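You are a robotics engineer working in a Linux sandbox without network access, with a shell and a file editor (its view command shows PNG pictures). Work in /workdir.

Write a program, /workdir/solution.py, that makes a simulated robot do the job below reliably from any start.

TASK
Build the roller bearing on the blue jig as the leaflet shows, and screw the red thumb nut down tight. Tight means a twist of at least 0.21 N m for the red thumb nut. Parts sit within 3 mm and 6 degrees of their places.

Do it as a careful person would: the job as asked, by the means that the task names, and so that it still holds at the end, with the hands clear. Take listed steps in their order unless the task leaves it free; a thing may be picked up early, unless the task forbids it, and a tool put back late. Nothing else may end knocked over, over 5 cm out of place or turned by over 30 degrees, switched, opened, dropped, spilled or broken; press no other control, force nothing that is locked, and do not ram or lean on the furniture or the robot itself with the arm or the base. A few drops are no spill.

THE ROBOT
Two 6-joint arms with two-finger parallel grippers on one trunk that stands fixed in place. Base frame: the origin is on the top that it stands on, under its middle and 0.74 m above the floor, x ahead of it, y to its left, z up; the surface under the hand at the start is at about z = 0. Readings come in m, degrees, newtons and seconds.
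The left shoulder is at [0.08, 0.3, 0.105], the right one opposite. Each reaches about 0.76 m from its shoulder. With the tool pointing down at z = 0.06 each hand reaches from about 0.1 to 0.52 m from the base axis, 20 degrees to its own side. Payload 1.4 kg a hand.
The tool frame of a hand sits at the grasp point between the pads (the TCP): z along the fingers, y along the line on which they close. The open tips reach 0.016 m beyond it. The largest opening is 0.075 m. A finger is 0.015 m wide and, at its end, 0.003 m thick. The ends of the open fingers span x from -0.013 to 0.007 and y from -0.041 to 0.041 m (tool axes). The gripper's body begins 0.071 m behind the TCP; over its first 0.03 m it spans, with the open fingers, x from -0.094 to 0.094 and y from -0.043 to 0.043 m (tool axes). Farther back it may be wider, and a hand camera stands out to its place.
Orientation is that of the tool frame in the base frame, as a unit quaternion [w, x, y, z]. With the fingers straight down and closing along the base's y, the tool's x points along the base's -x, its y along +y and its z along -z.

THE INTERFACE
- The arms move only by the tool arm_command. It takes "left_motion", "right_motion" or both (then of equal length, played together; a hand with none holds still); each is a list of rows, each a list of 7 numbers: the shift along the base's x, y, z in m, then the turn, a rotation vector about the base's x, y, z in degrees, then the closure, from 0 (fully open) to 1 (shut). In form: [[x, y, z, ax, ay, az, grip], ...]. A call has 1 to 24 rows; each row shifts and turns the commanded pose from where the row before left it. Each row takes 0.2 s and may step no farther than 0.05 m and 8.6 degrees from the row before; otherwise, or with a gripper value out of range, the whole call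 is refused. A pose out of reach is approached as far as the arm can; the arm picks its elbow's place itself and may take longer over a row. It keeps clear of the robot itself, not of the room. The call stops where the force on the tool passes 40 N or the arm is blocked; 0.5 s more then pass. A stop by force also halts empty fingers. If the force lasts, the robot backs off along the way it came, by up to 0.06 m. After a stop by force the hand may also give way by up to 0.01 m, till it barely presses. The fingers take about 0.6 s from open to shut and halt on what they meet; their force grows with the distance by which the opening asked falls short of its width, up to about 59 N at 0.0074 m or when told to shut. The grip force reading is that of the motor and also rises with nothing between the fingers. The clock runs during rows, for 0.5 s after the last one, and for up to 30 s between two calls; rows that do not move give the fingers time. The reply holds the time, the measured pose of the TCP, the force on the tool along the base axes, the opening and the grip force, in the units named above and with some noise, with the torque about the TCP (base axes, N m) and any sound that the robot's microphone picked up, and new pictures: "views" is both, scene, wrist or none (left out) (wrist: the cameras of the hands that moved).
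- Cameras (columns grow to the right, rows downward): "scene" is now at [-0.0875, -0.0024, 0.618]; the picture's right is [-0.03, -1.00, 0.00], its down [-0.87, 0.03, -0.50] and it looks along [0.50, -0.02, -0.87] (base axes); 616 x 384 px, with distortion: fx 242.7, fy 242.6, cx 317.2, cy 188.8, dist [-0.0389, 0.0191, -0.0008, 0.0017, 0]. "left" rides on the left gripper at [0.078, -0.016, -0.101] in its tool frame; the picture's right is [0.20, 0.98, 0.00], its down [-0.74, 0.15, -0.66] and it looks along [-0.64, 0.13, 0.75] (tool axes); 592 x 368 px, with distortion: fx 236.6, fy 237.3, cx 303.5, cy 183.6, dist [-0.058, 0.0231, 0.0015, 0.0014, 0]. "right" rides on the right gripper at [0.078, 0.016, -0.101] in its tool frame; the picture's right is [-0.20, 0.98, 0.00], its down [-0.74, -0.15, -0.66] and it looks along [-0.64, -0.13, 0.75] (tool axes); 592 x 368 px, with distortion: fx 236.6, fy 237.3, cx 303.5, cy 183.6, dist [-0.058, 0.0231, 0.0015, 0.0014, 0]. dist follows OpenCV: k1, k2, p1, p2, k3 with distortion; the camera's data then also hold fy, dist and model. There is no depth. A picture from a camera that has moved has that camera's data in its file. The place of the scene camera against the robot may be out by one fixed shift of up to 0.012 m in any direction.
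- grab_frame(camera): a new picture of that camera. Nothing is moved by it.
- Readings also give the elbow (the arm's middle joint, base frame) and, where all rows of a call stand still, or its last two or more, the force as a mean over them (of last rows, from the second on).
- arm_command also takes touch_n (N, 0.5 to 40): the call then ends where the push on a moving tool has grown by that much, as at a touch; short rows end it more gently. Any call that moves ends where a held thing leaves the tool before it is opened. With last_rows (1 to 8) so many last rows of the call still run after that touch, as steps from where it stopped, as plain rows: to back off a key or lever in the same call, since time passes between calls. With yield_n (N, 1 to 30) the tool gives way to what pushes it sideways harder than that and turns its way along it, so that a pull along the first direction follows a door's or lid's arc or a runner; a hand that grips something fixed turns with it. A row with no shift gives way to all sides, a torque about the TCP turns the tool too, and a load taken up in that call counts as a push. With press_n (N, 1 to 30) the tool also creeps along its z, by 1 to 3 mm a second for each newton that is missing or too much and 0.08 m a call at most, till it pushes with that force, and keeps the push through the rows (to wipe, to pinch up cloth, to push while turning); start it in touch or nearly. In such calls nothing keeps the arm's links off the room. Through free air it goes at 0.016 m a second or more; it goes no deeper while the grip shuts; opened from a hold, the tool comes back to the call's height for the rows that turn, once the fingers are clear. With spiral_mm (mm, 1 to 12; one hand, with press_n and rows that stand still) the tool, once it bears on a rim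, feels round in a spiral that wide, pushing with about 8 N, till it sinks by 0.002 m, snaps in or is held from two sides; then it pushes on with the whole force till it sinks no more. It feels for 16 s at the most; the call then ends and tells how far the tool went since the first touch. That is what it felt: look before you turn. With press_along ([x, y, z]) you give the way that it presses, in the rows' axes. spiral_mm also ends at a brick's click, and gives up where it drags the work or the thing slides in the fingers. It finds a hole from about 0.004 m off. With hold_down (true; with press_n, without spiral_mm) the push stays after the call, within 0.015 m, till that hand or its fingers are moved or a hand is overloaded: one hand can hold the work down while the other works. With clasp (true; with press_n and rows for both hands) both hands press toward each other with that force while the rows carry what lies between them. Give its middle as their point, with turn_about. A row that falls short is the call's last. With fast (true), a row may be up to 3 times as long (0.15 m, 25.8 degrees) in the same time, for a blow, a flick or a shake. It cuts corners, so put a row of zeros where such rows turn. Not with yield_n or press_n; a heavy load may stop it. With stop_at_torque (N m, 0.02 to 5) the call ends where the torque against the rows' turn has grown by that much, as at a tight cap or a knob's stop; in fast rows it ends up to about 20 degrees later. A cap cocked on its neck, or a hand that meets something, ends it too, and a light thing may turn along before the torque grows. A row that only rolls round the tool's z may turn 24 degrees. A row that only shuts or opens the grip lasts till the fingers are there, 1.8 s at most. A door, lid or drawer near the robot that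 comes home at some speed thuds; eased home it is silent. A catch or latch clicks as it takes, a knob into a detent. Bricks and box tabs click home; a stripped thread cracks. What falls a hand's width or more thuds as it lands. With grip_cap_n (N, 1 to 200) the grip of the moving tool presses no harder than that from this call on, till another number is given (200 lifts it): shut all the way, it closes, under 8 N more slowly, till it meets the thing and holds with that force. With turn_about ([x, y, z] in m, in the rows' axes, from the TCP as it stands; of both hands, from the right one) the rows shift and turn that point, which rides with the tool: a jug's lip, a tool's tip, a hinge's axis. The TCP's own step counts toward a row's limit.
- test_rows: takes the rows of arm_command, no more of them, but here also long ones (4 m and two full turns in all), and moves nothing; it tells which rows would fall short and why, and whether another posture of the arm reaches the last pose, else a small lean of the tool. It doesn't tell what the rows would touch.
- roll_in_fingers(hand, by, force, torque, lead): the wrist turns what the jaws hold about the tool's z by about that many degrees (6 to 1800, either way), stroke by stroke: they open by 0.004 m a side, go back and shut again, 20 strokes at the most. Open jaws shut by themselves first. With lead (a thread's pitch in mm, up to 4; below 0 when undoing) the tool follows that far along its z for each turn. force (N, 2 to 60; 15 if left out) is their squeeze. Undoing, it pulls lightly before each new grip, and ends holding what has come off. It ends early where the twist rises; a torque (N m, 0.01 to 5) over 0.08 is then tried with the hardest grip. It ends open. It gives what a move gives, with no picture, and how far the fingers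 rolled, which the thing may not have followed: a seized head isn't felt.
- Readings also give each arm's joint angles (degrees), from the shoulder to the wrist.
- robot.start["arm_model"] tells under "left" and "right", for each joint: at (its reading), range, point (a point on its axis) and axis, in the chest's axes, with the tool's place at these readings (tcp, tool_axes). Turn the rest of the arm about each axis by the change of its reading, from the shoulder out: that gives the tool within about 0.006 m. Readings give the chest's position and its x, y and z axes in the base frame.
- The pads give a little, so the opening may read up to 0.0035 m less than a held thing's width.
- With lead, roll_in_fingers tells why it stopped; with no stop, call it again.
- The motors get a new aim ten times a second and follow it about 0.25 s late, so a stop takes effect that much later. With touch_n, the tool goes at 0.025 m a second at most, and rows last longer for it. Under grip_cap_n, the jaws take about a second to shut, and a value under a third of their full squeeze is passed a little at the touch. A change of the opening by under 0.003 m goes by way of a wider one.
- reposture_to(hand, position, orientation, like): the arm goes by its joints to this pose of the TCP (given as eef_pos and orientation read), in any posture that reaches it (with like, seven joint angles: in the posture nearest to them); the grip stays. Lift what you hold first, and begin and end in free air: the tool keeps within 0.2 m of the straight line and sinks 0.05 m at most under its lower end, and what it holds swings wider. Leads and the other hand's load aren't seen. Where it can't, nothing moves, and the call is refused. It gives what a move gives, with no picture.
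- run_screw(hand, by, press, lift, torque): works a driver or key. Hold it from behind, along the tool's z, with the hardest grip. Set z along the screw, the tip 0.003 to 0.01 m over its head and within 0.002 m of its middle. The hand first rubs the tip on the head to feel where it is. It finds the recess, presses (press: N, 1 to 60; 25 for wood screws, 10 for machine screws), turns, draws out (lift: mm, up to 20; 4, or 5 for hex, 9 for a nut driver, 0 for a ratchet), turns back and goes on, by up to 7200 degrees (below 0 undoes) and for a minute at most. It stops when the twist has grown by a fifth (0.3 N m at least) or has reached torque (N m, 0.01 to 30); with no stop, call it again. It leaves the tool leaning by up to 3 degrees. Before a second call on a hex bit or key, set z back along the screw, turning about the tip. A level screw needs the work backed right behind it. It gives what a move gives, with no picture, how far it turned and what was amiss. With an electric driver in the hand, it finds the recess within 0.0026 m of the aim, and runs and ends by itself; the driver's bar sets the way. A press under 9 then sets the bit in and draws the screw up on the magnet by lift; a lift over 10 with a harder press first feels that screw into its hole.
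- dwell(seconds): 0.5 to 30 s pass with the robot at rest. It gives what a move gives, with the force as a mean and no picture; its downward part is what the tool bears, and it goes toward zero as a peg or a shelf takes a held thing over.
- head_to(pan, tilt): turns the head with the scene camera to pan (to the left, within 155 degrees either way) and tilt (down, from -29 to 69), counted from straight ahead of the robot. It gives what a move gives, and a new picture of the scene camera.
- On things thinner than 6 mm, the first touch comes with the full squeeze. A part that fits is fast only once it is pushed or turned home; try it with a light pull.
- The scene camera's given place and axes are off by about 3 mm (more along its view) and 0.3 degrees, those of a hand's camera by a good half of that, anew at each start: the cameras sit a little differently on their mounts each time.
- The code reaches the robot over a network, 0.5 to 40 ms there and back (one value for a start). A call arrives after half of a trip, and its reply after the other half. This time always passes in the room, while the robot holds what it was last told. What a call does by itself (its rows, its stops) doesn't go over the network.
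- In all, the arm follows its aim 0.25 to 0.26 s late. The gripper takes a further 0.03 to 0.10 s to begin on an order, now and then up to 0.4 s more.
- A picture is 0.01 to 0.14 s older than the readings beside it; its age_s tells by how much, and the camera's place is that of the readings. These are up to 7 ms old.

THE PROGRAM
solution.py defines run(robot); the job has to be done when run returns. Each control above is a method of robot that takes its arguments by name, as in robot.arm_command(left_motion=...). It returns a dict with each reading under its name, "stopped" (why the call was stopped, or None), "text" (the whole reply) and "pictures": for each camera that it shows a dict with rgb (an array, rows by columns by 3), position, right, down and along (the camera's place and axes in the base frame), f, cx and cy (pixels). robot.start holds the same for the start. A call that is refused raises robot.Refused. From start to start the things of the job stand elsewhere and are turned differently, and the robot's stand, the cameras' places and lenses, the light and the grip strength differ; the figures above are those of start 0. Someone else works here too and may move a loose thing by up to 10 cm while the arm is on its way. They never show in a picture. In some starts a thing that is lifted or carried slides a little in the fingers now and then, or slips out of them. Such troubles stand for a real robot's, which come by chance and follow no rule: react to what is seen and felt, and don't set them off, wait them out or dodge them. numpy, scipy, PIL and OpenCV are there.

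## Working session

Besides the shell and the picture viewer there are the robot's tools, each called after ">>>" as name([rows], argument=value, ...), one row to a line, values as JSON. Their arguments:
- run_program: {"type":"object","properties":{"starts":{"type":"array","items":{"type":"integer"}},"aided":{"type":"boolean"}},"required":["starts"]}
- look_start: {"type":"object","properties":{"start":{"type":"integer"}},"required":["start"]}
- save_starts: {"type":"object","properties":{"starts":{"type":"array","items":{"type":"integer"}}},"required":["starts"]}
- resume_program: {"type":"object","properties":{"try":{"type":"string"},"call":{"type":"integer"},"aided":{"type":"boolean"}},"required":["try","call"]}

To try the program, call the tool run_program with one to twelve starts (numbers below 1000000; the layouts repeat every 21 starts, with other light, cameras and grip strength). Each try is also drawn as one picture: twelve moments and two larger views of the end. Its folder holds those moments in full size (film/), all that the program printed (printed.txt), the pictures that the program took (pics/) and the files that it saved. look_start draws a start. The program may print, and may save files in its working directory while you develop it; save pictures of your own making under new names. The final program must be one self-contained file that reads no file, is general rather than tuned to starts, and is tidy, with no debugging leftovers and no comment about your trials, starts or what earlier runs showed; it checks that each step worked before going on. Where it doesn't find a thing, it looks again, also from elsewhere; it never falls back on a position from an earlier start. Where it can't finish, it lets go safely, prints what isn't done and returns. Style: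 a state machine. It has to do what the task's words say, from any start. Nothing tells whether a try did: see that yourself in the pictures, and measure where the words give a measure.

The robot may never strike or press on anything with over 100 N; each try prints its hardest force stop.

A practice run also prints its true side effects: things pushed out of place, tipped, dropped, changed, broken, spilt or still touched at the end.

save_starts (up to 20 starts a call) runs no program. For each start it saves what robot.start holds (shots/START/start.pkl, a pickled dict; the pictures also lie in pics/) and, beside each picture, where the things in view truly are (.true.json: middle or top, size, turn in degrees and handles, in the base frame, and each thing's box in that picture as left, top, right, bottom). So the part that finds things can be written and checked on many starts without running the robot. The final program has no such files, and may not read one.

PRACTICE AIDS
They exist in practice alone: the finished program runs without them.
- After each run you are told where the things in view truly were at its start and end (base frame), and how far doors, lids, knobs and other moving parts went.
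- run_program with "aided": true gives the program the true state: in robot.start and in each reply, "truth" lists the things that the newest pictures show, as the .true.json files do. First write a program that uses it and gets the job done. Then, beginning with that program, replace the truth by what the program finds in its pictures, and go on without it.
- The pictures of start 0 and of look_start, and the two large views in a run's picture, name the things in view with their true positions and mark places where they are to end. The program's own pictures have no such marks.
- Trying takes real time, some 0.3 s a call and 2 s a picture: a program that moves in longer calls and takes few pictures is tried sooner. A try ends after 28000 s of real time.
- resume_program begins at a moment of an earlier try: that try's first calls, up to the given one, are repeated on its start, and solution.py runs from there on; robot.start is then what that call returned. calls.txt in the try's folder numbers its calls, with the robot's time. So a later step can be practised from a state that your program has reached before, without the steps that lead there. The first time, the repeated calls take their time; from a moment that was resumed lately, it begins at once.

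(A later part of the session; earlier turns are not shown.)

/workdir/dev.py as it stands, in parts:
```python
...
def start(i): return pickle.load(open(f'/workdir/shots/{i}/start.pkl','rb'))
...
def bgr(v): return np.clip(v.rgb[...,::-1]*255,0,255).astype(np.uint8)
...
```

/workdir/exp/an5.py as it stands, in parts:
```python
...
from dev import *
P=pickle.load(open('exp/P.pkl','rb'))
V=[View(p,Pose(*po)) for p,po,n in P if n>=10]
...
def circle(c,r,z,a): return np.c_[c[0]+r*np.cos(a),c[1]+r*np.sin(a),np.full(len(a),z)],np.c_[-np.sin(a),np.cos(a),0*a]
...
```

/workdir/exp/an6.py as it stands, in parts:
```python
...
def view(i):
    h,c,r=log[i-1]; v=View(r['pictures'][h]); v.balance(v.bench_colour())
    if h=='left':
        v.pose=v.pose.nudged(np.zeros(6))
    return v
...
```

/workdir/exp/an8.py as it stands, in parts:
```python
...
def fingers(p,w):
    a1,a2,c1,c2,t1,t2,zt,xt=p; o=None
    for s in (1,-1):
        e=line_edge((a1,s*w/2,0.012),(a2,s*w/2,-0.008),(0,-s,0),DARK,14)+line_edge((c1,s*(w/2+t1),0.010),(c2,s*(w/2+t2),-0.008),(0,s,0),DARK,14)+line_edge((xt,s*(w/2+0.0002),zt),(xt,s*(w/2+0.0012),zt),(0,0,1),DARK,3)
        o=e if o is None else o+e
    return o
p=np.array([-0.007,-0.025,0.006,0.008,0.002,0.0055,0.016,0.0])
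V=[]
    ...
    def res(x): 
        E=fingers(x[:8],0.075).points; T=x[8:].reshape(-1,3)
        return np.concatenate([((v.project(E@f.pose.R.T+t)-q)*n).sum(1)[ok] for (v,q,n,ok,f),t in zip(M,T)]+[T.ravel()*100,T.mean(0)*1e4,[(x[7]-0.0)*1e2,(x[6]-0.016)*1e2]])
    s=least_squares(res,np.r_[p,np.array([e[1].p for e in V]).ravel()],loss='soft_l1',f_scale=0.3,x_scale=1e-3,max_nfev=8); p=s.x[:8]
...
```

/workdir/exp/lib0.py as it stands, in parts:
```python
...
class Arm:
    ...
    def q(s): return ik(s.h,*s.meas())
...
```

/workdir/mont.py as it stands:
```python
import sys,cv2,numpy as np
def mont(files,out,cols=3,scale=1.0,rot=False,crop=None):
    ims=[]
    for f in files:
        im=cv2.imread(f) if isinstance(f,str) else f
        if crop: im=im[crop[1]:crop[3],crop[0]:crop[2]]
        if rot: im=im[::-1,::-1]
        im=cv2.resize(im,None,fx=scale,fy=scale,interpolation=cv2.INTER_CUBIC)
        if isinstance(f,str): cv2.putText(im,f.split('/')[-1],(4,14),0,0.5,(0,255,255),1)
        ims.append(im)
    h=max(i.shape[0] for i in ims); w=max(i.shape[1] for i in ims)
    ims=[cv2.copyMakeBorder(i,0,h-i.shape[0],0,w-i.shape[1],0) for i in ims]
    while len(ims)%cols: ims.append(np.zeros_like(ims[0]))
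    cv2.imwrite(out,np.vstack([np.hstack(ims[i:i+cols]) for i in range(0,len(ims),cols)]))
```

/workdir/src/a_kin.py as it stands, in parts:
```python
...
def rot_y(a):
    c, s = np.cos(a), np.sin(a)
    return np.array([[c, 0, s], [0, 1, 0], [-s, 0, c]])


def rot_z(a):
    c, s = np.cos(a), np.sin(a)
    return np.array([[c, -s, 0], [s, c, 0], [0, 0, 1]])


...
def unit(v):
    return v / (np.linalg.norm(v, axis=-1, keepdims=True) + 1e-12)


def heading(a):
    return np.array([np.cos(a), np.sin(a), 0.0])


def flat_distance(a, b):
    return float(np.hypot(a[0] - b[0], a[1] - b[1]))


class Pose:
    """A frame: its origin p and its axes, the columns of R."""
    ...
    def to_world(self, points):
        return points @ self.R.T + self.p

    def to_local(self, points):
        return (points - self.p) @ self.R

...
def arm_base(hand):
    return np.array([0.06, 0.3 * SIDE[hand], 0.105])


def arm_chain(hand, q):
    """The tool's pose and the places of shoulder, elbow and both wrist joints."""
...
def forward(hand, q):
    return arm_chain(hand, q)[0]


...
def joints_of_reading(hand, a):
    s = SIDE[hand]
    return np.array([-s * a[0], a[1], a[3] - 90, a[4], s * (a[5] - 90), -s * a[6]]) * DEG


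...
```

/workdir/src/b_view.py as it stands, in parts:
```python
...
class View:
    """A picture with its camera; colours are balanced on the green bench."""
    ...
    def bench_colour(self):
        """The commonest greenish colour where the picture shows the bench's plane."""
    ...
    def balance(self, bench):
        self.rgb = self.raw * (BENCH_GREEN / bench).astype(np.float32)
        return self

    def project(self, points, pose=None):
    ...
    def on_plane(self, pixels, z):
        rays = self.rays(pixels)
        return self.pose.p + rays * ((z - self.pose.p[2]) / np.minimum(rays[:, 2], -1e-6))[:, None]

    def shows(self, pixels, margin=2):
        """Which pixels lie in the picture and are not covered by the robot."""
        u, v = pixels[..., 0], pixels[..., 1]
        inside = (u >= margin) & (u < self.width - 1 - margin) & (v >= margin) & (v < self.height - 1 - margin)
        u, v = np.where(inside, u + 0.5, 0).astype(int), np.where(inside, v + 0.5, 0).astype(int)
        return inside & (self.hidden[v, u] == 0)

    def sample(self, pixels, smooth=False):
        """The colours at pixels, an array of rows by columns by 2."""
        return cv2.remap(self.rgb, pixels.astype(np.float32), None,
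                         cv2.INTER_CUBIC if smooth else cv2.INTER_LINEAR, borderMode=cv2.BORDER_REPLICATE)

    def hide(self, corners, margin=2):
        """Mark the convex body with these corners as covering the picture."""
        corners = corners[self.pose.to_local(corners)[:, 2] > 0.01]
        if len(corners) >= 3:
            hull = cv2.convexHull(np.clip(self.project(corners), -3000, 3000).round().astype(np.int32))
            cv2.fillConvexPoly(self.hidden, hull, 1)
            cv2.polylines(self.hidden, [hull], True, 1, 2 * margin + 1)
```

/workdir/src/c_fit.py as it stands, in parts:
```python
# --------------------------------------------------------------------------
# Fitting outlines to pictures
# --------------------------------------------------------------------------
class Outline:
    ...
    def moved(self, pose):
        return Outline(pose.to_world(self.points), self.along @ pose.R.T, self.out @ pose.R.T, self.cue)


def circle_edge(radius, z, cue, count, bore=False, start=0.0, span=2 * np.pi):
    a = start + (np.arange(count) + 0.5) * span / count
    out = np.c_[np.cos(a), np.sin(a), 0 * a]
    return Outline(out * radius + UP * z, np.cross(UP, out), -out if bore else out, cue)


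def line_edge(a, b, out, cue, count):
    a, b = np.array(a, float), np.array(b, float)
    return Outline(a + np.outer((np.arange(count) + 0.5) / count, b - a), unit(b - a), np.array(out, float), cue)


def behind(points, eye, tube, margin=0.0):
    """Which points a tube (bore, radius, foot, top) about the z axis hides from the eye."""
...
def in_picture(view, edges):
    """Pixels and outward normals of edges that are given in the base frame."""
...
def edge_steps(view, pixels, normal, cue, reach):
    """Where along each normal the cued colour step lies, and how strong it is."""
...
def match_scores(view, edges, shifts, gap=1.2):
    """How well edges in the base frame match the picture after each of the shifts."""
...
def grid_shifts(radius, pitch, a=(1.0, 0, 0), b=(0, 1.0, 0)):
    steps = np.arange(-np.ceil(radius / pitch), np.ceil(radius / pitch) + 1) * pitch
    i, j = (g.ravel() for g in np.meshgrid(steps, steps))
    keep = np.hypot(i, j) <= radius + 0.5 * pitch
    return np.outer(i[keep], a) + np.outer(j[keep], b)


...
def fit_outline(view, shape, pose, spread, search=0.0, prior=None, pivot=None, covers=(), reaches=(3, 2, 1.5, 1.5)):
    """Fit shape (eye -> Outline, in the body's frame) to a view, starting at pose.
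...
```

View /workdir/v/a.png

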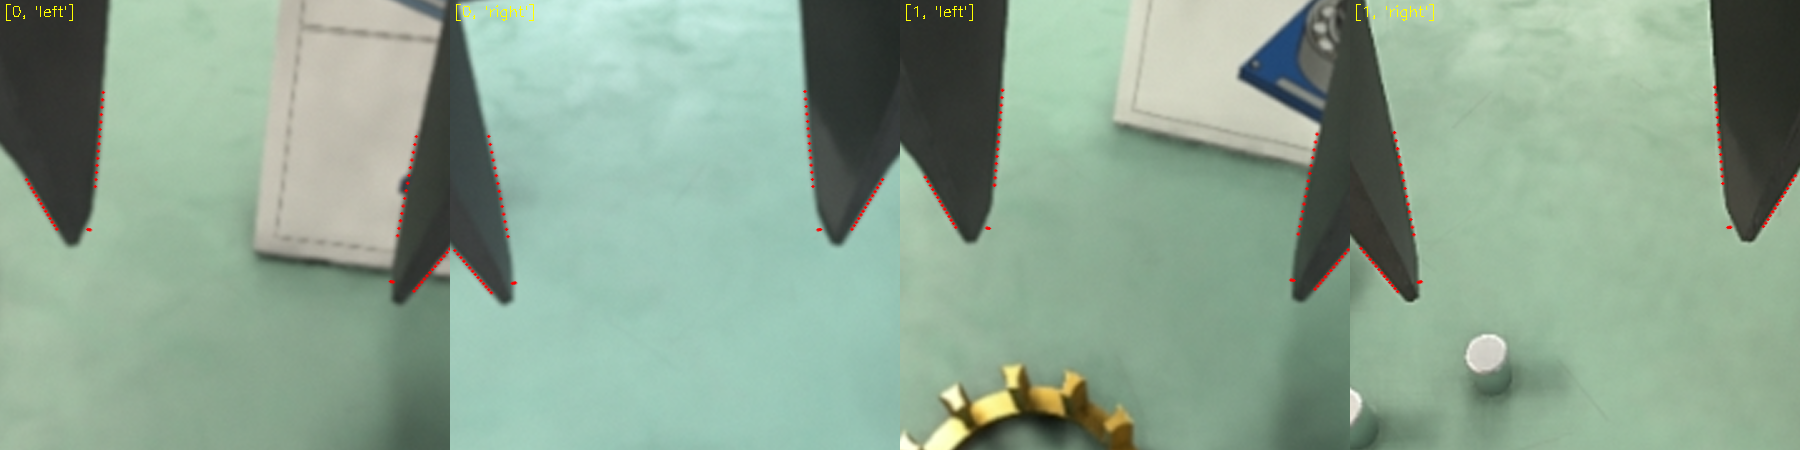

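```bash
cd /workdir; sed -i 's/p=np.array(\[-0.007,-0.025,0.006,0.008,0.002,0.0055,0.016,0.0\])/p=np.array([-0.0087,-0.0245,0.0063,0.0063,0.0033,0.0065,0.016,0.005])/; s/(xt,s\*(w\/2+0.0002),zt),(xt,s\*(w\/2+0.0012),zt)/(xt,s*(w\/2+0.0008),zt),(xt,s*(w\/2+0.0018),zt)/; s/\[(x\[7\]-0.0)\*1e2,(x\[6\]-0.016)\*1e2\]/[(x[6]-0.016)*1e5]/' exp/an8.py; python3 exp/an8.py
```

```text
[ -8.9  -24.69   6.18   6.16   3.38   6.56  16.     5.34] 0.09689054724802182 [0.8226 0.8871 0.9839]
[ -8.78 -24.51   6.33   6.32   3.36   6.56  16.     5.57] 0.09633045025592023 [0.7742 0.8871 1.    ]
[ -8.78 -24.5    6.32   6.34   3.36   6.55  16.     5.58] 0.0974680103847022 [0.7742 0.9032 1.    ]
[ -8.79 -24.5    6.33   6.33   3.36   6.55  16.     5.58] 0.09736564382195578 [0.7581 0.9032 1.    ]
[-0.3287 -0.5958  0.6272] [ 0.3284 -0.0599 -0.6272] [1.4262 1.1481 1.5427] [[-1.2826 -1.7195  1.5016]
 [-0.1389  0.4836 -0.0708]
 [-1.2103 -1.7071  0.2726]
 [ 1.1269 -1.2773 -2.2314]]
```

View /workdir/v/a.png

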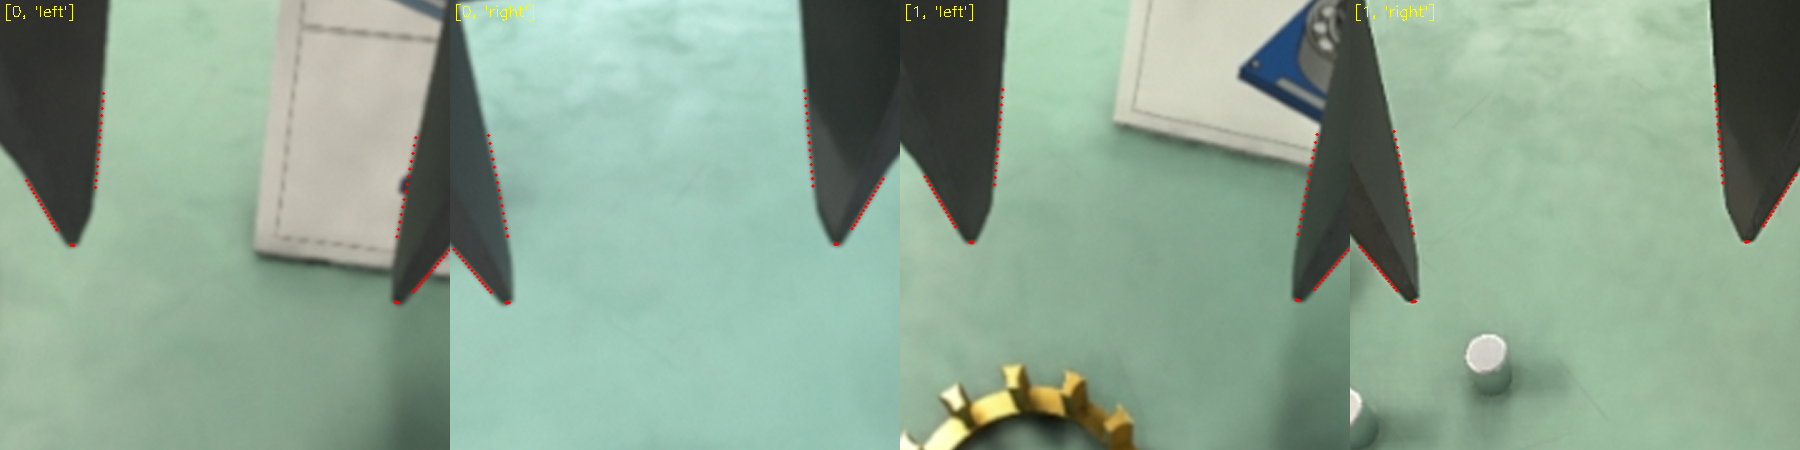

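```bash
cd /workdir; cat > exp/an9.py <<'EOF'
import sys; sys.path.insert(0,'/workdir')
from dev import *
P=pickle.load(open('exp/P.pkl','rb'))
V=[View(p,Pose(po[0]+[0,0,0.012],po[1])) for p,po,n in P if n>=11]
s=View(start(0)['pictures']['scene'])
print(s.on_plane([[215,137],[346,130]],0))
W=np.array([.6,-.3,.3])
def board(x):
    T=Pose([x[0],x[1],0],rot_z(x[2])); w,l,a=x[3:6]; up=np.array([np.sin(a),0,np.cos(a)])
    c=[np.array([0,w,0.002]),np.array([0,-w,0.002])]; c+=[c[1]+up*l,c[0]+up*l]
    return (line_edge(c[0],c[1],-up,W,30)+line_edge(c[1],c[2],(0,-1,0),W,20)+line_edge(c[2],c[3],up,W,20)+line_edge(c[3],c[0],(0,1,0),W,20)).moved(T)
x=np.array([0.472,0.085,0,0.19,0.3,0.5])
sc=np.array([[215,137],[346,130],[351,25],[199,29]])
def corners(x):
    T=Pose([x[0],x[1],0],rot_z(x[2])); w,l,a=x[3:6]; up=np.array([np.sin(a),0,np.cos(a)]); c=[np.array([0,w,0.002]),np.array([0,-w,0.002])]; c+=[c[1]+up*l,c[0]+up*l]; return T.to_world(np.array(c))
x=least_squares(lambda x:(s.project(corners(x))-sc).ravel(),x).x; print(x)
for v in V: cv2.fillPoly(v.hidden,[np.array([[0,368],[100,240],[232,130],[262,130],[262,280],[345,280],[345,130],[385,130],[520,240],[592,368]])],1)
for reach in (8,6,4,3,2):
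    M=[]
    for v in V+[s]*4:
        e=board(x); px,n=in_picture(v,e); off,st=edge_steps(v,px,n,e.cue,reach); M.append((v,px+n*off[:,None],n,v.shows(px)&(st>0.05)&(v.pose.to_local(e.points)[:,2]>0.05)))
    r=least_squares(lambda y:np.concatenate([((v.project(board(y).points)-q)*n).sum(1)[ok] for v,q,n,ok in M]),x,loss='cauchy',x_scale=1e-3); x=r.x
    print(x,np.median(abs(r.fun)))
L=[]
for v in [s]+V[:5]:
    im=bgr(v)
    for p in v.project(board(x).points): cv2.circle(im,tuple(int(t) for t in p.round()),1,(0,0,255),-1)
    L.append(im)
mont(L,'v/a.png',3)
EOF
python3 exp/an9.py
```

```text
[[ 0.4801  0.3251  0.    ]
 [ 0.4956 -0.1198  0.    ]]
[0.486  0.0993 0.0065 0.2239 0.312  0.6905]
[0.4808 0.0955 0.01   0.2182 0.311  0.6055] 0.420878079180588
[0.4806 0.0923 0.0116 0.2127 0.3079 0.5163] 0.44577585060798347
[0.4808 0.0929 0.0102 0.2131 0.3079 0.5246] 0.4112448202201399
[0.4808 0.093  0.0105 0.2132 0.3079 0.5261] 0.3940765209380912
[0.4808 0.0931 0.0118 0.2134 0.3079 0.5256] 0.3165336310719629
```

View /workdir/v/a.png

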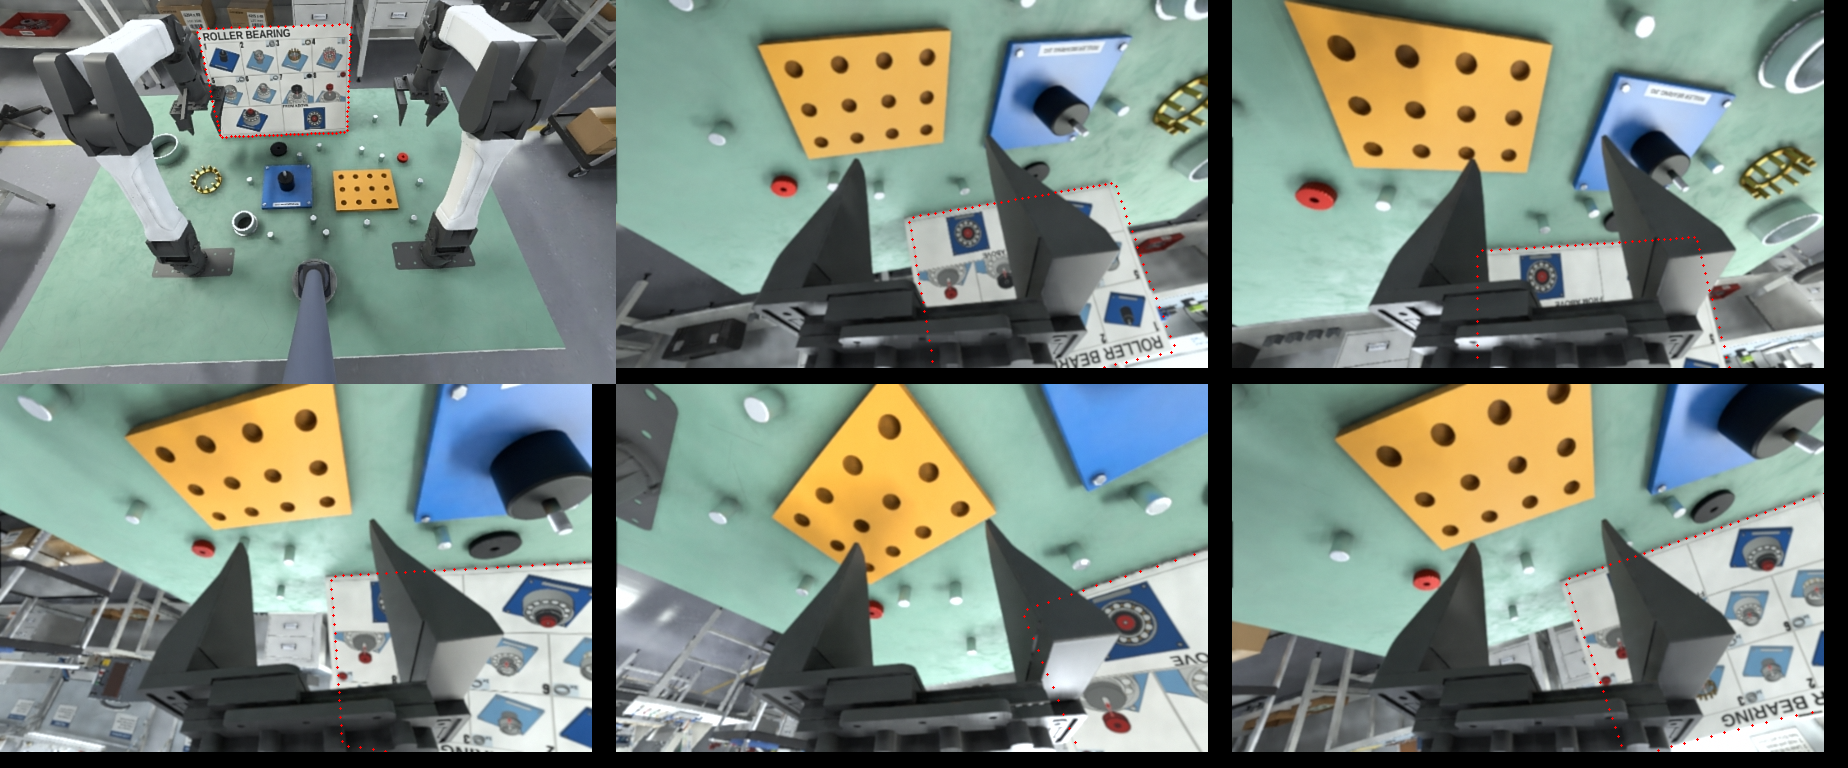

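```bash
cd /workdir; cat > src/d_shapes.py <<'EOF'


# --------------------------------------------------------------------------
# What the things look like.  Each frame has its origin in the middle of the
# thing's foot; a tube is (bore, radius, foot, top).
# --------------------------------------------------------------------------

STEEL = np.array([1.0, -0.9, 0.5])
DARK = np.array([-0.3, -0.4, -0.3])
BLUE = np.array([-0.1, -0.9, 1.0])
BRASS = np.array([0.8, 0.1, -0.9])
RED = np.array([0.6, -0.6, 0.0])
PAPER = np.array([0.8, -0.5, 0.3])

PLATE_HALF, PLATE_TOP = 70 * MM, 12 * MM
POST = (0.0, 21.9 * MM, PLATE_TOP, 56.5 * MM)
STUD = (0.0, 4 * MM, POST[3], 81 * MM)
TRAY_HALF, TRAY_PITCH, TRAY_HOLE = np.array([66, 87]) * MM, 42 * MM, 7.7 * MM
LEAFLET_HALF, LEAFLET_SLANT, LEAFLET_LEAN, LEAFLET_DEPTH = 0.217, 0.31, 30 * DEG, 0.19
POCKETS = 12
POCKET_STEP = 2 * np.pi / POCKETS
PITCH_RADIUS, POCKET_RADIUS = 36.7 * MM, 7.9 * MM
CAGE_BASE = (33 * MM, 41.5 * MM, 0.0, 5 * MM)
CAGE_TOP = 27 * MM


def unhidden(edges, eye, tubes):
    for tube in tubes:
        edges = edges[~behind(edges.points, eye, tube, -0.5 * MM)]
    return edges


def near_half(radius, z, cue, count, eye, far=False, bore=False, span=0.85):
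    """The arc of a circle that is turned toward the eye, or the rest of it."""
    half = np.arccos(min(radius / max(np.hypot(eye[0], eye[1]), 1e-6), 1.0))
    half = (np.pi - half if far else half) * span
    return circle_edge(radius, z, cue, count, bore, np.arctan2(eye[1], eye[0]) + far * np.pi - half, 2 * half)


def flanks(radius, foot, top, cue, count, eye):
    """The two lines along which a cylinder's side turns away from the eye."""
    half = np.arccos(min(radius / max(np.hypot(eye[0], eye[1]), 1e-6), 1.0))
    a, b = (heading(np.arctan2(eye[1], eye[0]) + s * half) for s in (-1, 1))
    return (line_edge(a * radius + UP * foot, a * radius + UP * top, a, cue, count)
            + line_edge(b * radius + UP * foot, b * radius + UP * top, b, cue, count))


def slab_shape(half, cue, eye):
    edges = []
    for k in range(4):
        out, side = heading(k * np.pi / 2), heading((k + 1) * np.pi / 2) * (half[1 - k % 2] - 5 * MM)
        near = eye @ out > half[k % 2]
        middle = out * (half[k % 2] - 0.4 * MM) + UP * 0.9 * MM if near else out * half[k % 2] + UP * (PLATE_TOP - 0.5 * MM)
        edges.append(line_edge(middle - side, middle + side, out, cue, 30))
    return sum(edges[1:], edges[0])


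def plate_shape(eye):
    return unhidden(slab_shape([PLATE_HALF] * 2, BLUE, eye), eye, [(0.0, POST[1] + 3 * MM, 0.0, POST[3] + 3 * MM)])


def jig_shape(eye):
    post = (near_half(POST[1] - 0.4 * MM, POST[3] - 1.6 * MM, DARK, 24, eye, far=True)
            + flanks(POST[1], POST[2] + 8 * MM, POST[3] - 3 * MM, DARK, 8, eye))
    return plate_shape(eye) + post[~behind(post.points, eye, STUD, 1.5 * MM)]


def tray_shape(eye):
    hole = circle_edge(TRAY_HOLE, PLATE_TOP, np.array([0.7, 0.3, 0.0]), 12, bore=True)
    holes = [hole.moved(Pose(np.array([i, j, 0]) * TRAY_PITCH)) for i in (-1, 0, 1) for j in (-1.5, -0.5, 0.5, 1.5)]
    return sum(holes[1:], holes[0])


def leaflet_corners():
    rise = np.array([np.sin(LEAFLET_LEAN), 0, np.cos(LEAFLET_LEAN)]) * LEAFLET_SLANT
    left, right = np.array([0, LEAFLET_HALF, 0]), np.array([0, -LEAFLET_HALF, 0])
    return np.array([left, right, right + rise, left + rise, left + [LEAFLET_DEPTH, 0, 0], right + [LEAFLET_DEPTH, 0, 0]])


def leaflet_shape(eye):
    left, right, top_right, top_left = leaflet_corners()[:4]
    return (line_edge(left, right, (-1, 0, 0), PAPER, 40)
            + line_edge(right, (right + top_right) / 2, (0, -1, 0), PAPER, 12)
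            + line_edge(left, (left + top_left) / 2, (0, 1, 0), PAPER, 12))


def finger_shape(opening):
    edges = []
    for s in (1, -1):
        def at(x, y, z):
            return np.array([x * MM, s * (opening / 2 + y * MM), z * MM])
        edges += [line_edge(at(-8.8, 0, 12), at(-24.5, 0, -8), (0, -s, 0), DARK, 14),
                  line_edge(at(6.33, 3.36, 10), at(6.33, 6.55, -8), (0, s, 0), DARK, 14),
                  line_edge(at(5.58, 0.8, 16), at(5.58, 1.8, 16), UP, DARK, 3)]
    return sum(edges[1:], edges[0])


FINGER_SECTIONS = np.array([(16.5, -3, 6, 2.5), (11, -10, 6.5, 3.3), (-12, -28, 7, 7), (-52, -52, 9, 24), (-71, -62, 9, 24)]) * MM


def finger_blocks(opening):
    """The corners of the convex pieces of both fingers, in the tool's frame."""
    return [np.array([(x, s * (opening / 2 + y), z) for z, x0, x1, thick in FINGER_SECTIONS[k:k + 2]
                      for x in (x0, x1) for y in (0, thick)])
            for s in (1, -1) for k in range(len(FINGER_SECTIONS) - 1)]


def block(x, y, z):
    return np.array([(a, b, c) for a in x for b in y for c in z], float)


HAND_BODY = block((-0.094, 0.012), (-0.066, 0.066), (-0.13, -0.066))


def prong_corners():
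    """Half of a prong's section, from the cage's bore to its outside; the pockets lie on the x axis."""
    r = np.linspace(CAGE_BASE[0], CAGE_BASE[1], 5)
    return r, np.arccos((r * r + PITCH_RADIUS ** 2 - POCKET_RADIUS ** 2) / (2 * r * PITCH_RADIUS))


def inner_ring_shape(eye):
    top = circle_edge(29 * MM, 30.2 * MM, STEEL, 48) + circle_edge(22.3 * MM, 30.2 * MM, STEEL, 40, bore=True)
    return top


def angle_ring_shape(eye):
    return (circle_edge(22.3 * MM, 13.2 * MM, STEEL, 40, bore=True)
            + unhidden(circle_edge(32.5 * MM, 5 * MM, STEEL, 48), eye, [(0, 29 * MM, 0, 14 * MM)]))


def outer_ring_shape(eye):
    return circle_edge(50 * MM, 35 * MM, STEEL, 70) + circle_edge(44.5 * MM, 35 * MM, STEEL, 70, bore=True)


def roller_shape(eye):
    return circle_edge(7.3 * MM, 24.4 * MM, STEEL, 24)


def disc_shape(eye):
    return (near_half(27 * MM, 9.5 * MM, DARK, 36, eye, far=True, span=1) + near_half(27 * MM, 0.5 * MM, DARK, 24, eye))


def nut_shape(eye):
    return (near_half(16 * MM, 14 * MM, RED, 30, eye, far=True, span=1) + near_half(16 * MM, 0.5 * MM, RED, 18, eye))
EOF
cat > src/e_survey.py <<'EOF'


# --------------------------------------------------------------------------
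# Finding things on the bench
# --------------------------------------------------------------------------


def ramp(x, low, high):
    return np.clip((x - low) / (high - low), 0, 1)


class Plan:
    """A view laid flat on the level z, with soft maps of what colour each cell is."""

    def __init__(self, view, z, middle=(0.4, 0.0), half=(0.52, 0.78), cell=2 * MM):
        self.z, self.cell = z, cell
        self.corner = np.array(middle[:2]) - half
        x, y = (self.corner[k] + cell * np.arange(int(2 * half[k] / cell) + 1) for k in (0, 1))
        self.points = np.stack(np.broadcast_arrays(x[:, None], y[None, :], z), -1)
        pixels = view.project(self.points)
        self.seen = view.shows(pixels) & (view.pose.to_local(self.points)[..., 2] > 0.03)
        self.rgb = view.sample(pixels)
        r, g, b = np.moveaxis(np.log(self.rgb + 0.03), -1, 0)
        self.light = self.rgb.mean(2)
        self.green, self.blue, self.warm, self.red = g - (r + b) / 2, b - g, r - b, r - g

    def bench(self):
        return ramp(self.green, 0.03, 0.12) * ramp(self.warm, 0.3, 0.12) * ramp(self.blue, 0.05, -0.05)

    def kernel(self, inside, reach):
        """A mean over the cells for which inside(x, y) holds."""
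        t = np.arange(-int(reach / self.cell) - 1, int(reach / self.cell) + 2) * self.cell
        mask = inside(t[:, None], t[None, :]).astype(np.float32)
        return mask / mask.sum()

    def ring(self, bore, radius):
        return self.kernel(lambda x, y: (np.hypot(x, y) >= bore) & (np.hypot(x, y) <= radius), radius)

    def mean(self, layer, kernel, least=0.5):
        """The mean of layer under the kernel, pulled to zero where too little of it is seen."""
        total, share = (cv2.filter2D(a.astype(np.float32), -1, kernel, borderType=cv2.BORDER_CONSTANT)
                        for a in (layer * self.seen, self.seen))
        return total / np.maximum(share, least)

    def peaks(self, score, least, apart, most):
        size = 2 * int(apart / self.cell) + 1
        i, j = np.nonzero((score >= least) & (score == ndimage.maximum_filter(score, size)))
        order = np.argsort(-score[i, j])[:most]
        return [(self.points[a, b] * [1, 1, 0], float(score[a, b])) for a, b in zip(i[order], j[order])]


ON_BENCH = np.array([10 * MM, 10 * MM, 0.1 * MM, 0.001, 0.001, 0.1])


def find_slab(view, shape, layer_of, radius, turn):
    """The best pose of a coloured plate whose outline repeats after turn."""
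    plan = Plan(view, PLATE_TOP, cell=4 * MM)
    layer = layer_of(plan)
    score = plan.mean(layer, plan.ring(0.02, radius)) * (0.3 + plan.mean(plan.bench(), plan.ring(1.5 * radius, 1.8 * radius)))
    best = None
    for place, _ in plan.peaks(score, 0.2, 0.06, 3):
        shifts, tries = grid_shifts(0.024, 2 * MM), []
        for yaw in np.arange(0, turn, 3 * DEG):
            pose = Pose(place, rot_z(yaw))
            scores = match_scores(view, shape(pose.to_local(view.pose.p))[::2].moved(pose), shifts)
            tries.append((scores.max(), yaw, shifts[scores.argmax()]))
        _, yaw, shift = max(tries, key=lambda t: t[0])
        fit = fit_outline(view, shape, Pose(place + shift, rot_z(yaw)), ON_BENCH, reaches=(2, 1.5, 1.5))
        if fit.support > 0.6 and (best is None or fit.count > best.count):
            best = fit
    return best and upright(best.pose)


def upright(pose, z=0.0):
    return Pose([pose.p[0], pose.p[1], z], rot_z(pose.yaw))


def find_jig(view):
    return find_slab(view, jig_shape, lambda p: ramp(p.blue, 0.0, 0.2) * ramp(p.warm, -0.1, -0.3), 0.066, np.pi / 2)


def find_tray(view):
    return find_slab(view, tray_shape, lambda p: ramp(p.warm, 0.3, 0.6) * ramp(p.red, 0.0, 0.15), 0.066, np.pi)


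def find_leaflet(view, jig):
    """The leaflet's pose: its foot is a long border between bench and paper that faces the jig."""
    plan = Plan(view, 0.0, cell=6 * MM)
    bench = plan.bench()
    paper = ramp(plan.green, 0.12, 0.05) * ramp(plan.light, 0.4, 0.55)
    best = (0.0, None)
    for yaw in np.arange(-120, 120, 3) * DEG:
        def band(near, far, inner, outer):
            def inside(x, y):
                ahead, aside = x * np.cos(yaw) + y * np.sin(yaw), np.abs(y * np.cos(yaw) - x * np.sin(yaw))
                return (ahead >= near) & (ahead <= far) & (aside >= inner) & (aside <= outer)
            return plan.kernel(inside, outer + 0.02)
        score = (plan.mean(paper, band(0.003, 0.03, 0, LEAFLET_HALF)) * plan.mean(bench, band(-0.03, -0.003, 0, LEAFLET_HALF))
                 * (1 - 0.5 * plan.mean(paper, band(0.003, 0.03, LEAFLET_HALF + 0.01, LEAFLET_HALF + 0.05), 0.1)))
        offset = plan.points - jig.p
        score *= (offset @ heading(yaw) > 0.08) & (np.linalg.norm(offset, axis=2) < 0.4)
        if score.max() > best[0]:
            best = (score.max(), Pose(plan.points[np.unravel_index(score.argmax(), score.shape)], rot_z(yaw)))
    if best[0] < 0.3:
        return None
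    return upright(fit_outline(view, leaflet_shape, best[1], ON_BENCH * [2, 2, 1, 1, 1, 1], search=0.03).pose)
EOF
cat > exp/t1.py <<'EOF'
import sys; sys.path.insert(0,'/workdir')
from dev import *
L=[]
for i in range(21):
    r=start(i); v=View(r['pictures']['scene']); v.balance(v.bench_colour()); t=time.time()
    j=find_jig(v); tr=find_tray(v); lf=find_leaflet(v,j)
    print(i,'jig',j.p[:2].round(3),round(j.yaw/DEG),'dL %.3f dR %.3f'%tuple(flat_distance(j.p,arm_base(h)) for h in SIDE),'tray',tr.p[:2].round(3),round(tr.yaw/DEG),'leaf',lf.p[:2].round(3),round(lf.yaw/DEG),lf.to_local(j.p)[:2].round(3),'%.1fs'%(time.time()-t))
    im=bgr(v)
    for e in (jig_shape(j.to_local(v.pose.p)).moved(j),tray_shape(0).moved(tr),leaflet_shape(0).moved(lf)):
        for p in v.project(e.points): im[int(np.clip(p[1]+.5,0,383)),int(np.clip(p[0]+.5,0,615))]=(0,0,255)
    if i in(2,4,8,9,13,14): L.append(im)
mont(L,'v/a.png',3)
EOF
python3 exp/t1.py
```

```text
0 jig [0.277 0.074] 0 dL 0.313 dR 0.432 tray [ 0.258 -0.149] 0 leaf [0.311 0.46 ] 118 [-0.326  0.21 ] 4.5s
1 jig [0.323 0.125] 0 dL 0.316 dR 0.500 tray [ 0.302 -0.096] 0 leaf [0.31  0.432] 118 [-0.279  0.13 ] 4.7s
2 jig [ 0.326 -0.179] 0 dL 0.548 dR 0.292 tray [ 0.307 -0.402] 0 leaf [ 0.54  -0.154] -3 [-0.212 -0.037] 4.9s
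3 jig [0.324 0.075] 0 dL 0.346 dR 0.459 tray [ 0.304 -0.147] 0 leaf [0.307 0.434] 120 [-0.32   0.163] 4.8s
4 jig [0.393 0.147] 45 dL 0.367 dR 0.557 tray [0.218 0.002] 135 leaf [0.315 0.443] 116 [-0.3    0.059] 4.4s
5 jig [0.327 0.128] 0 dL 0.318 dR 0.504 tray [ 0.307 -0.096] 0 leaf [0.312 0.432] 119 [-0.274  0.133] 5.1s
6 jig [0.322 0.124] 1 dL 0.315 dR 0.498 tray [ 0.302 -0.098] 0 leaf [0.535 0.065] -3 [-0.216  0.049] 5.0s
7 jig [0.321 0.116] 0 dL 0.319 dR 0.492 tray [ 0.3   -0.106] 0 leaf [0.267 0.393] 118 [-0.269  0.083] 4.2s
8 jig [ 0.465 -0.071] 0 dL 0.550 dR 0.465 tray [ 0.244 -0.051] 90 leaf [ 0.513 -0.285] -87 [-0.215 -0.038] 3.3s
9 jig [0.322 0.227] 0 dL 0.272 dR 0.588 tray [0.303 0.004] 0 leaf [0.31  0.423] 118 [-0.18  0.08] 3.3s
10 jig [0.322 0.221] 0 dL 0.274 dR 0.583 tray [ 0.302 -0.   ] 0 leaf [0.503 0.221] 4 [-0.181  0.012] 3.5s
11 jig [0.327 0.074] 0 dL 0.349 dR 0.460 tray [ 0.306 -0.149] 0 leaf [0.502 0.173] 0 [-0.175 -0.1  ] 4.0s
12 jig [0.276 0.123] 0 dL 0.280 dR 0.475 tray [ 0.255 -0.099] 0 leaf [0.312 0.423] 121 [-0.238  0.187] 3.5s
13 jig [0.324 0.231] 0 dL 0.273 dR 0.593 tray [0.304 0.007] 0 leaf [0.301 0.436] 121 [-0.188  0.086] 3.4s
14 jig [0.388 0.143] 45 dL 0.363 dR 0.551 tray [ 0.216 -0.001] 135 leaf [0.31  0.426] 119 [-0.286  0.069] 3.5s
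15 jig [0.322 0.126] 0 dL 0.315 dR 0.500 tray [ 0.302 -0.094] 0 leaf [0.306 0.433] 120 [-0.275  0.139] 3.8s
16 jig [0.328 0.017] 2 dL 0.390 dR 0.416 tray [ 0.307 -0.208] 0 leaf [0.539 0.132] 3 [-0.216 -0.105] 4.4s
17 jig [0.323 0.123] 0 dL 0.317 dR 0.498 tray [ 0.303 -0.1  ] 0 leaf [0.308 0.45 ] 117 [-0.298  0.137] 4.5s
18 jig [0.326 0.118] 0 dL 0.322 dR 0.496 tray [ 0.305 -0.103] 0 leaf [0.308 0.421] 120 [-0.271  0.136] 4.0s
19 jig [0.323 0.124] 0 dL 0.317 dR 0.499 tray [ 0.305 -0.096] 0 leaf [0.312 0.439] 117 [-0.286  0.134] 5.1s
20 jig [0.323 0.02 ] 0 dL 0.384 dR 0.414 tray [ 0.304 -0.204] 0 leaf [ 0.538 -0.032] 4 [-0.211  0.067] 4.5s
```

View /workdir/v/a.png

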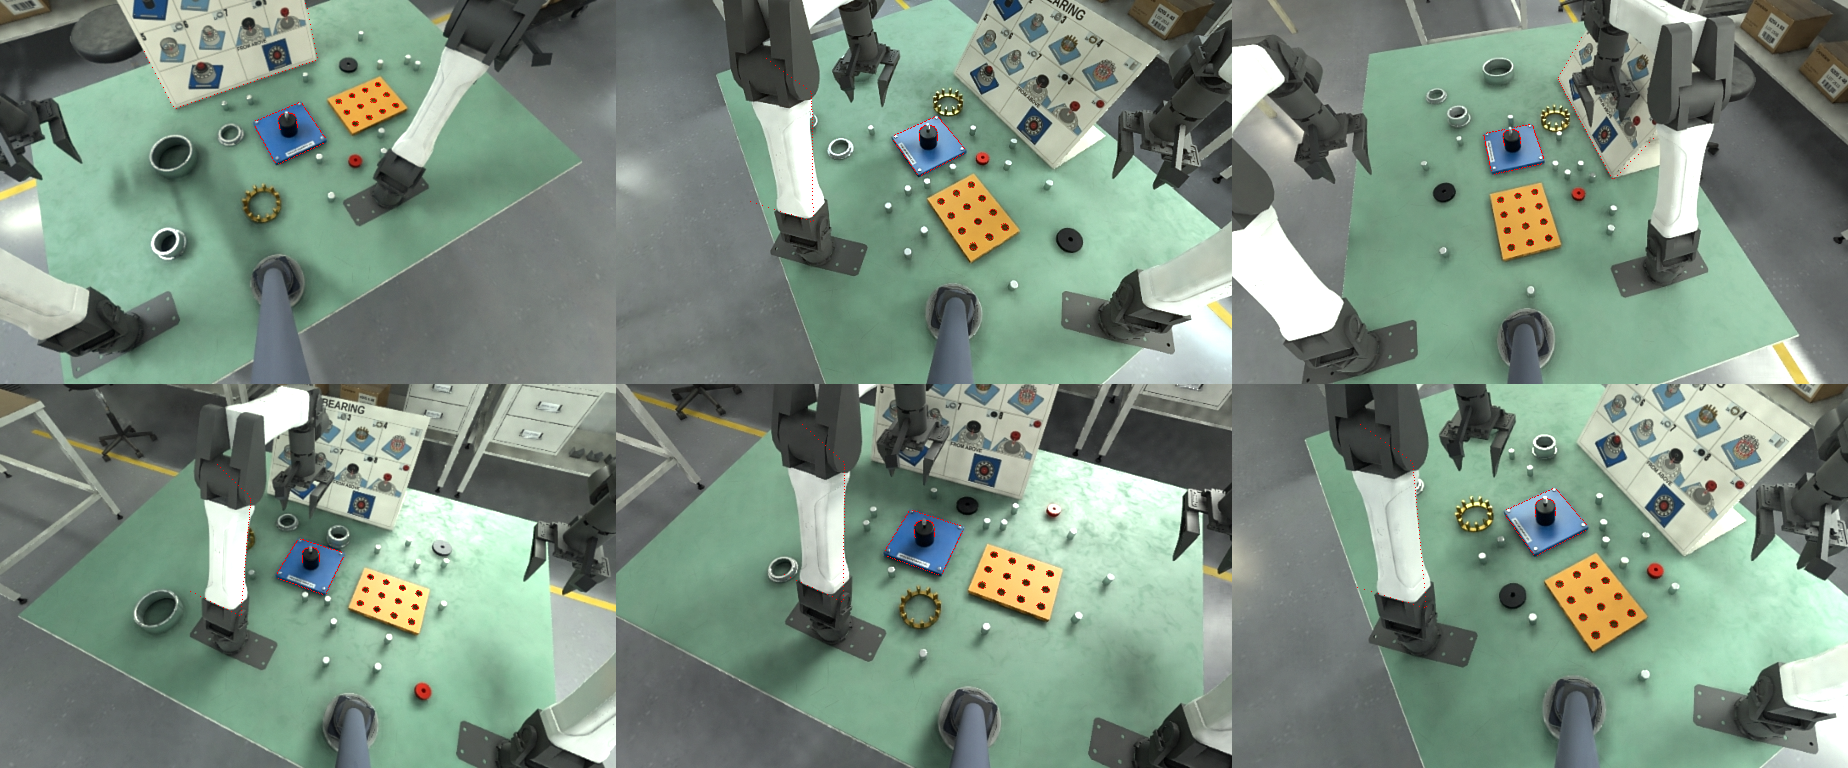

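```bash
cd /workdir; ls src; python3 - <<'EOF'
import sys; sys.path.insert(0,'/workdir')
from dev import *
# pole and arm bases, read from the head pictures
for i in (0,3,16):
    r=start(i); v=View(r['pictures']['scene'])
    t=np.linspace(-0.15,0.2,700); y=np.linspace(0.45,-0.45,1800)
    X=np.stack(np.broadcast_arrays(t[::-1,None],y[None,:],0.0),-1)
    if i==16: cv2.imwrite('v/b.png',np.clip(v.sample(v.project(X),True)[...,::-1]*255,0,255).astype(np.uint8)[::2,::2])
EOF
cat > src/f_body.py <<'EOF'


# --------------------------------------------------------------------------
# The robot's own body
# --------------------------------------------------------------------------

TRUNK_FOOT, TRUNK_RADIUS = 0.065, 0.035
CAMERA_BLOCK = block((0.05, 0.1), (-0.035, 0.035), (-0.135, -0.085))
SPHERE = unit(np.array([(a, b, c) for a in (-1, 0, 1) for b in (-1, 0, 1) for c in (-1, 0, 1) if a or b or c], float))


def arm_capsules(hand, q):
    """The links from the bench to the hand as (end, end, radius)."""
    tool, (shoulder, elbow, wrist, swivel) = arm_chain(hand, q)
    base = arm_base(hand)
    bulge = rot_z(q[0]) @ rot_y(q[1] + q[2]) @ (UP * FOREARM[2])
    return [(base * [1, 1, 0.2], base, 0.05), (shoulder, elbow, 0.043), (elbow, elbow + bulge, 0.056),
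            (elbow + bulge, wrist, 0.04), (wrist, swivel, 0.046), (swivel, swivel + tool.R[:, 2] * 0.06, 0.04)]


def hide_hand(view, tool, opening, margin=2):
    for corners in finger_blocks(opening) + [HAND_BODY]:
        view.hide(tool.to_world(corners), margin)


def hide_arm(view, hand, q, opening):
    for a, b, radius in arm_capsules(hand, q):
        view.hide(np.vstack([a + SPHERE * radius, b + SPHERE * radius]), 1)
    tool = forward(hand, q)
    hide_hand(view, tool, opening, 4)
    view.hide(tool.to_world(np.vstack([CAMERA_BLOCK, HAND_BODY[HAND_BODY[:, 2] < -0.1]])))


def hide_stand(view):
    """The trunk, and the plates on which the arms stand."""
    view.hide(SPHERE * [TRUNK_FOOT, TRUNK_FOOT, 0.02] + UP * 0.02)
    view.hide(np.vstack([SPHERE * TRUNK_RADIUS + UP * z for z in (0.04, 0.3, 0.5)]))
    for hand in SIDE:
        view.hide(block((-0.04, 0.04), (-0.103, 0.103), (0, 0.005)) + arm_base(hand) * [1, 1, 0], 1)
EOF
python3 - <<'EOF'
s=open('/workdir/exp/t1.py').read()
s=s.replace("t=time.time()\n","t=time.time(); hide_stand(v); [hide_arm(v,h,joints_of_reading(h,r[h+'_joint angles']),0.075) for h in SIDE]\n",1)
s=s.replace("im=bgr(v)\n","im=bgr(v); im[...,2][v.hidden>0]=255\n").replace("print(i,'jig',j.p[:2].round(3),round(j.yaw/DEG),'dL %.3f dR %.3f'%tuple(flat_distance(j.p,arm_base(h)) for h in SIDE),'tray',tr.p[:2].round(3),round(tr.yaw/DEG),","print(i,")
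open('/workdir/exp/t1.py','w').write(s)
EOF
python3 exp/t1.py
```

```text
a_kin.py
b_view.py
c_fit.py
d_shapes.py
e_survey.pyTraceback (most recent call last):
  File "/workdir/exp/t1.py", line 6, in <module>
    j=find_jig(v); tr=find_tray(v); lf=find_leaflet(v,j)
                                       ~~~~~~~~~~~~^^^^^
  File "<string>", line 645, in find_leaflet
AttributeError: 'NoneType' object has no attribute 'p'
```

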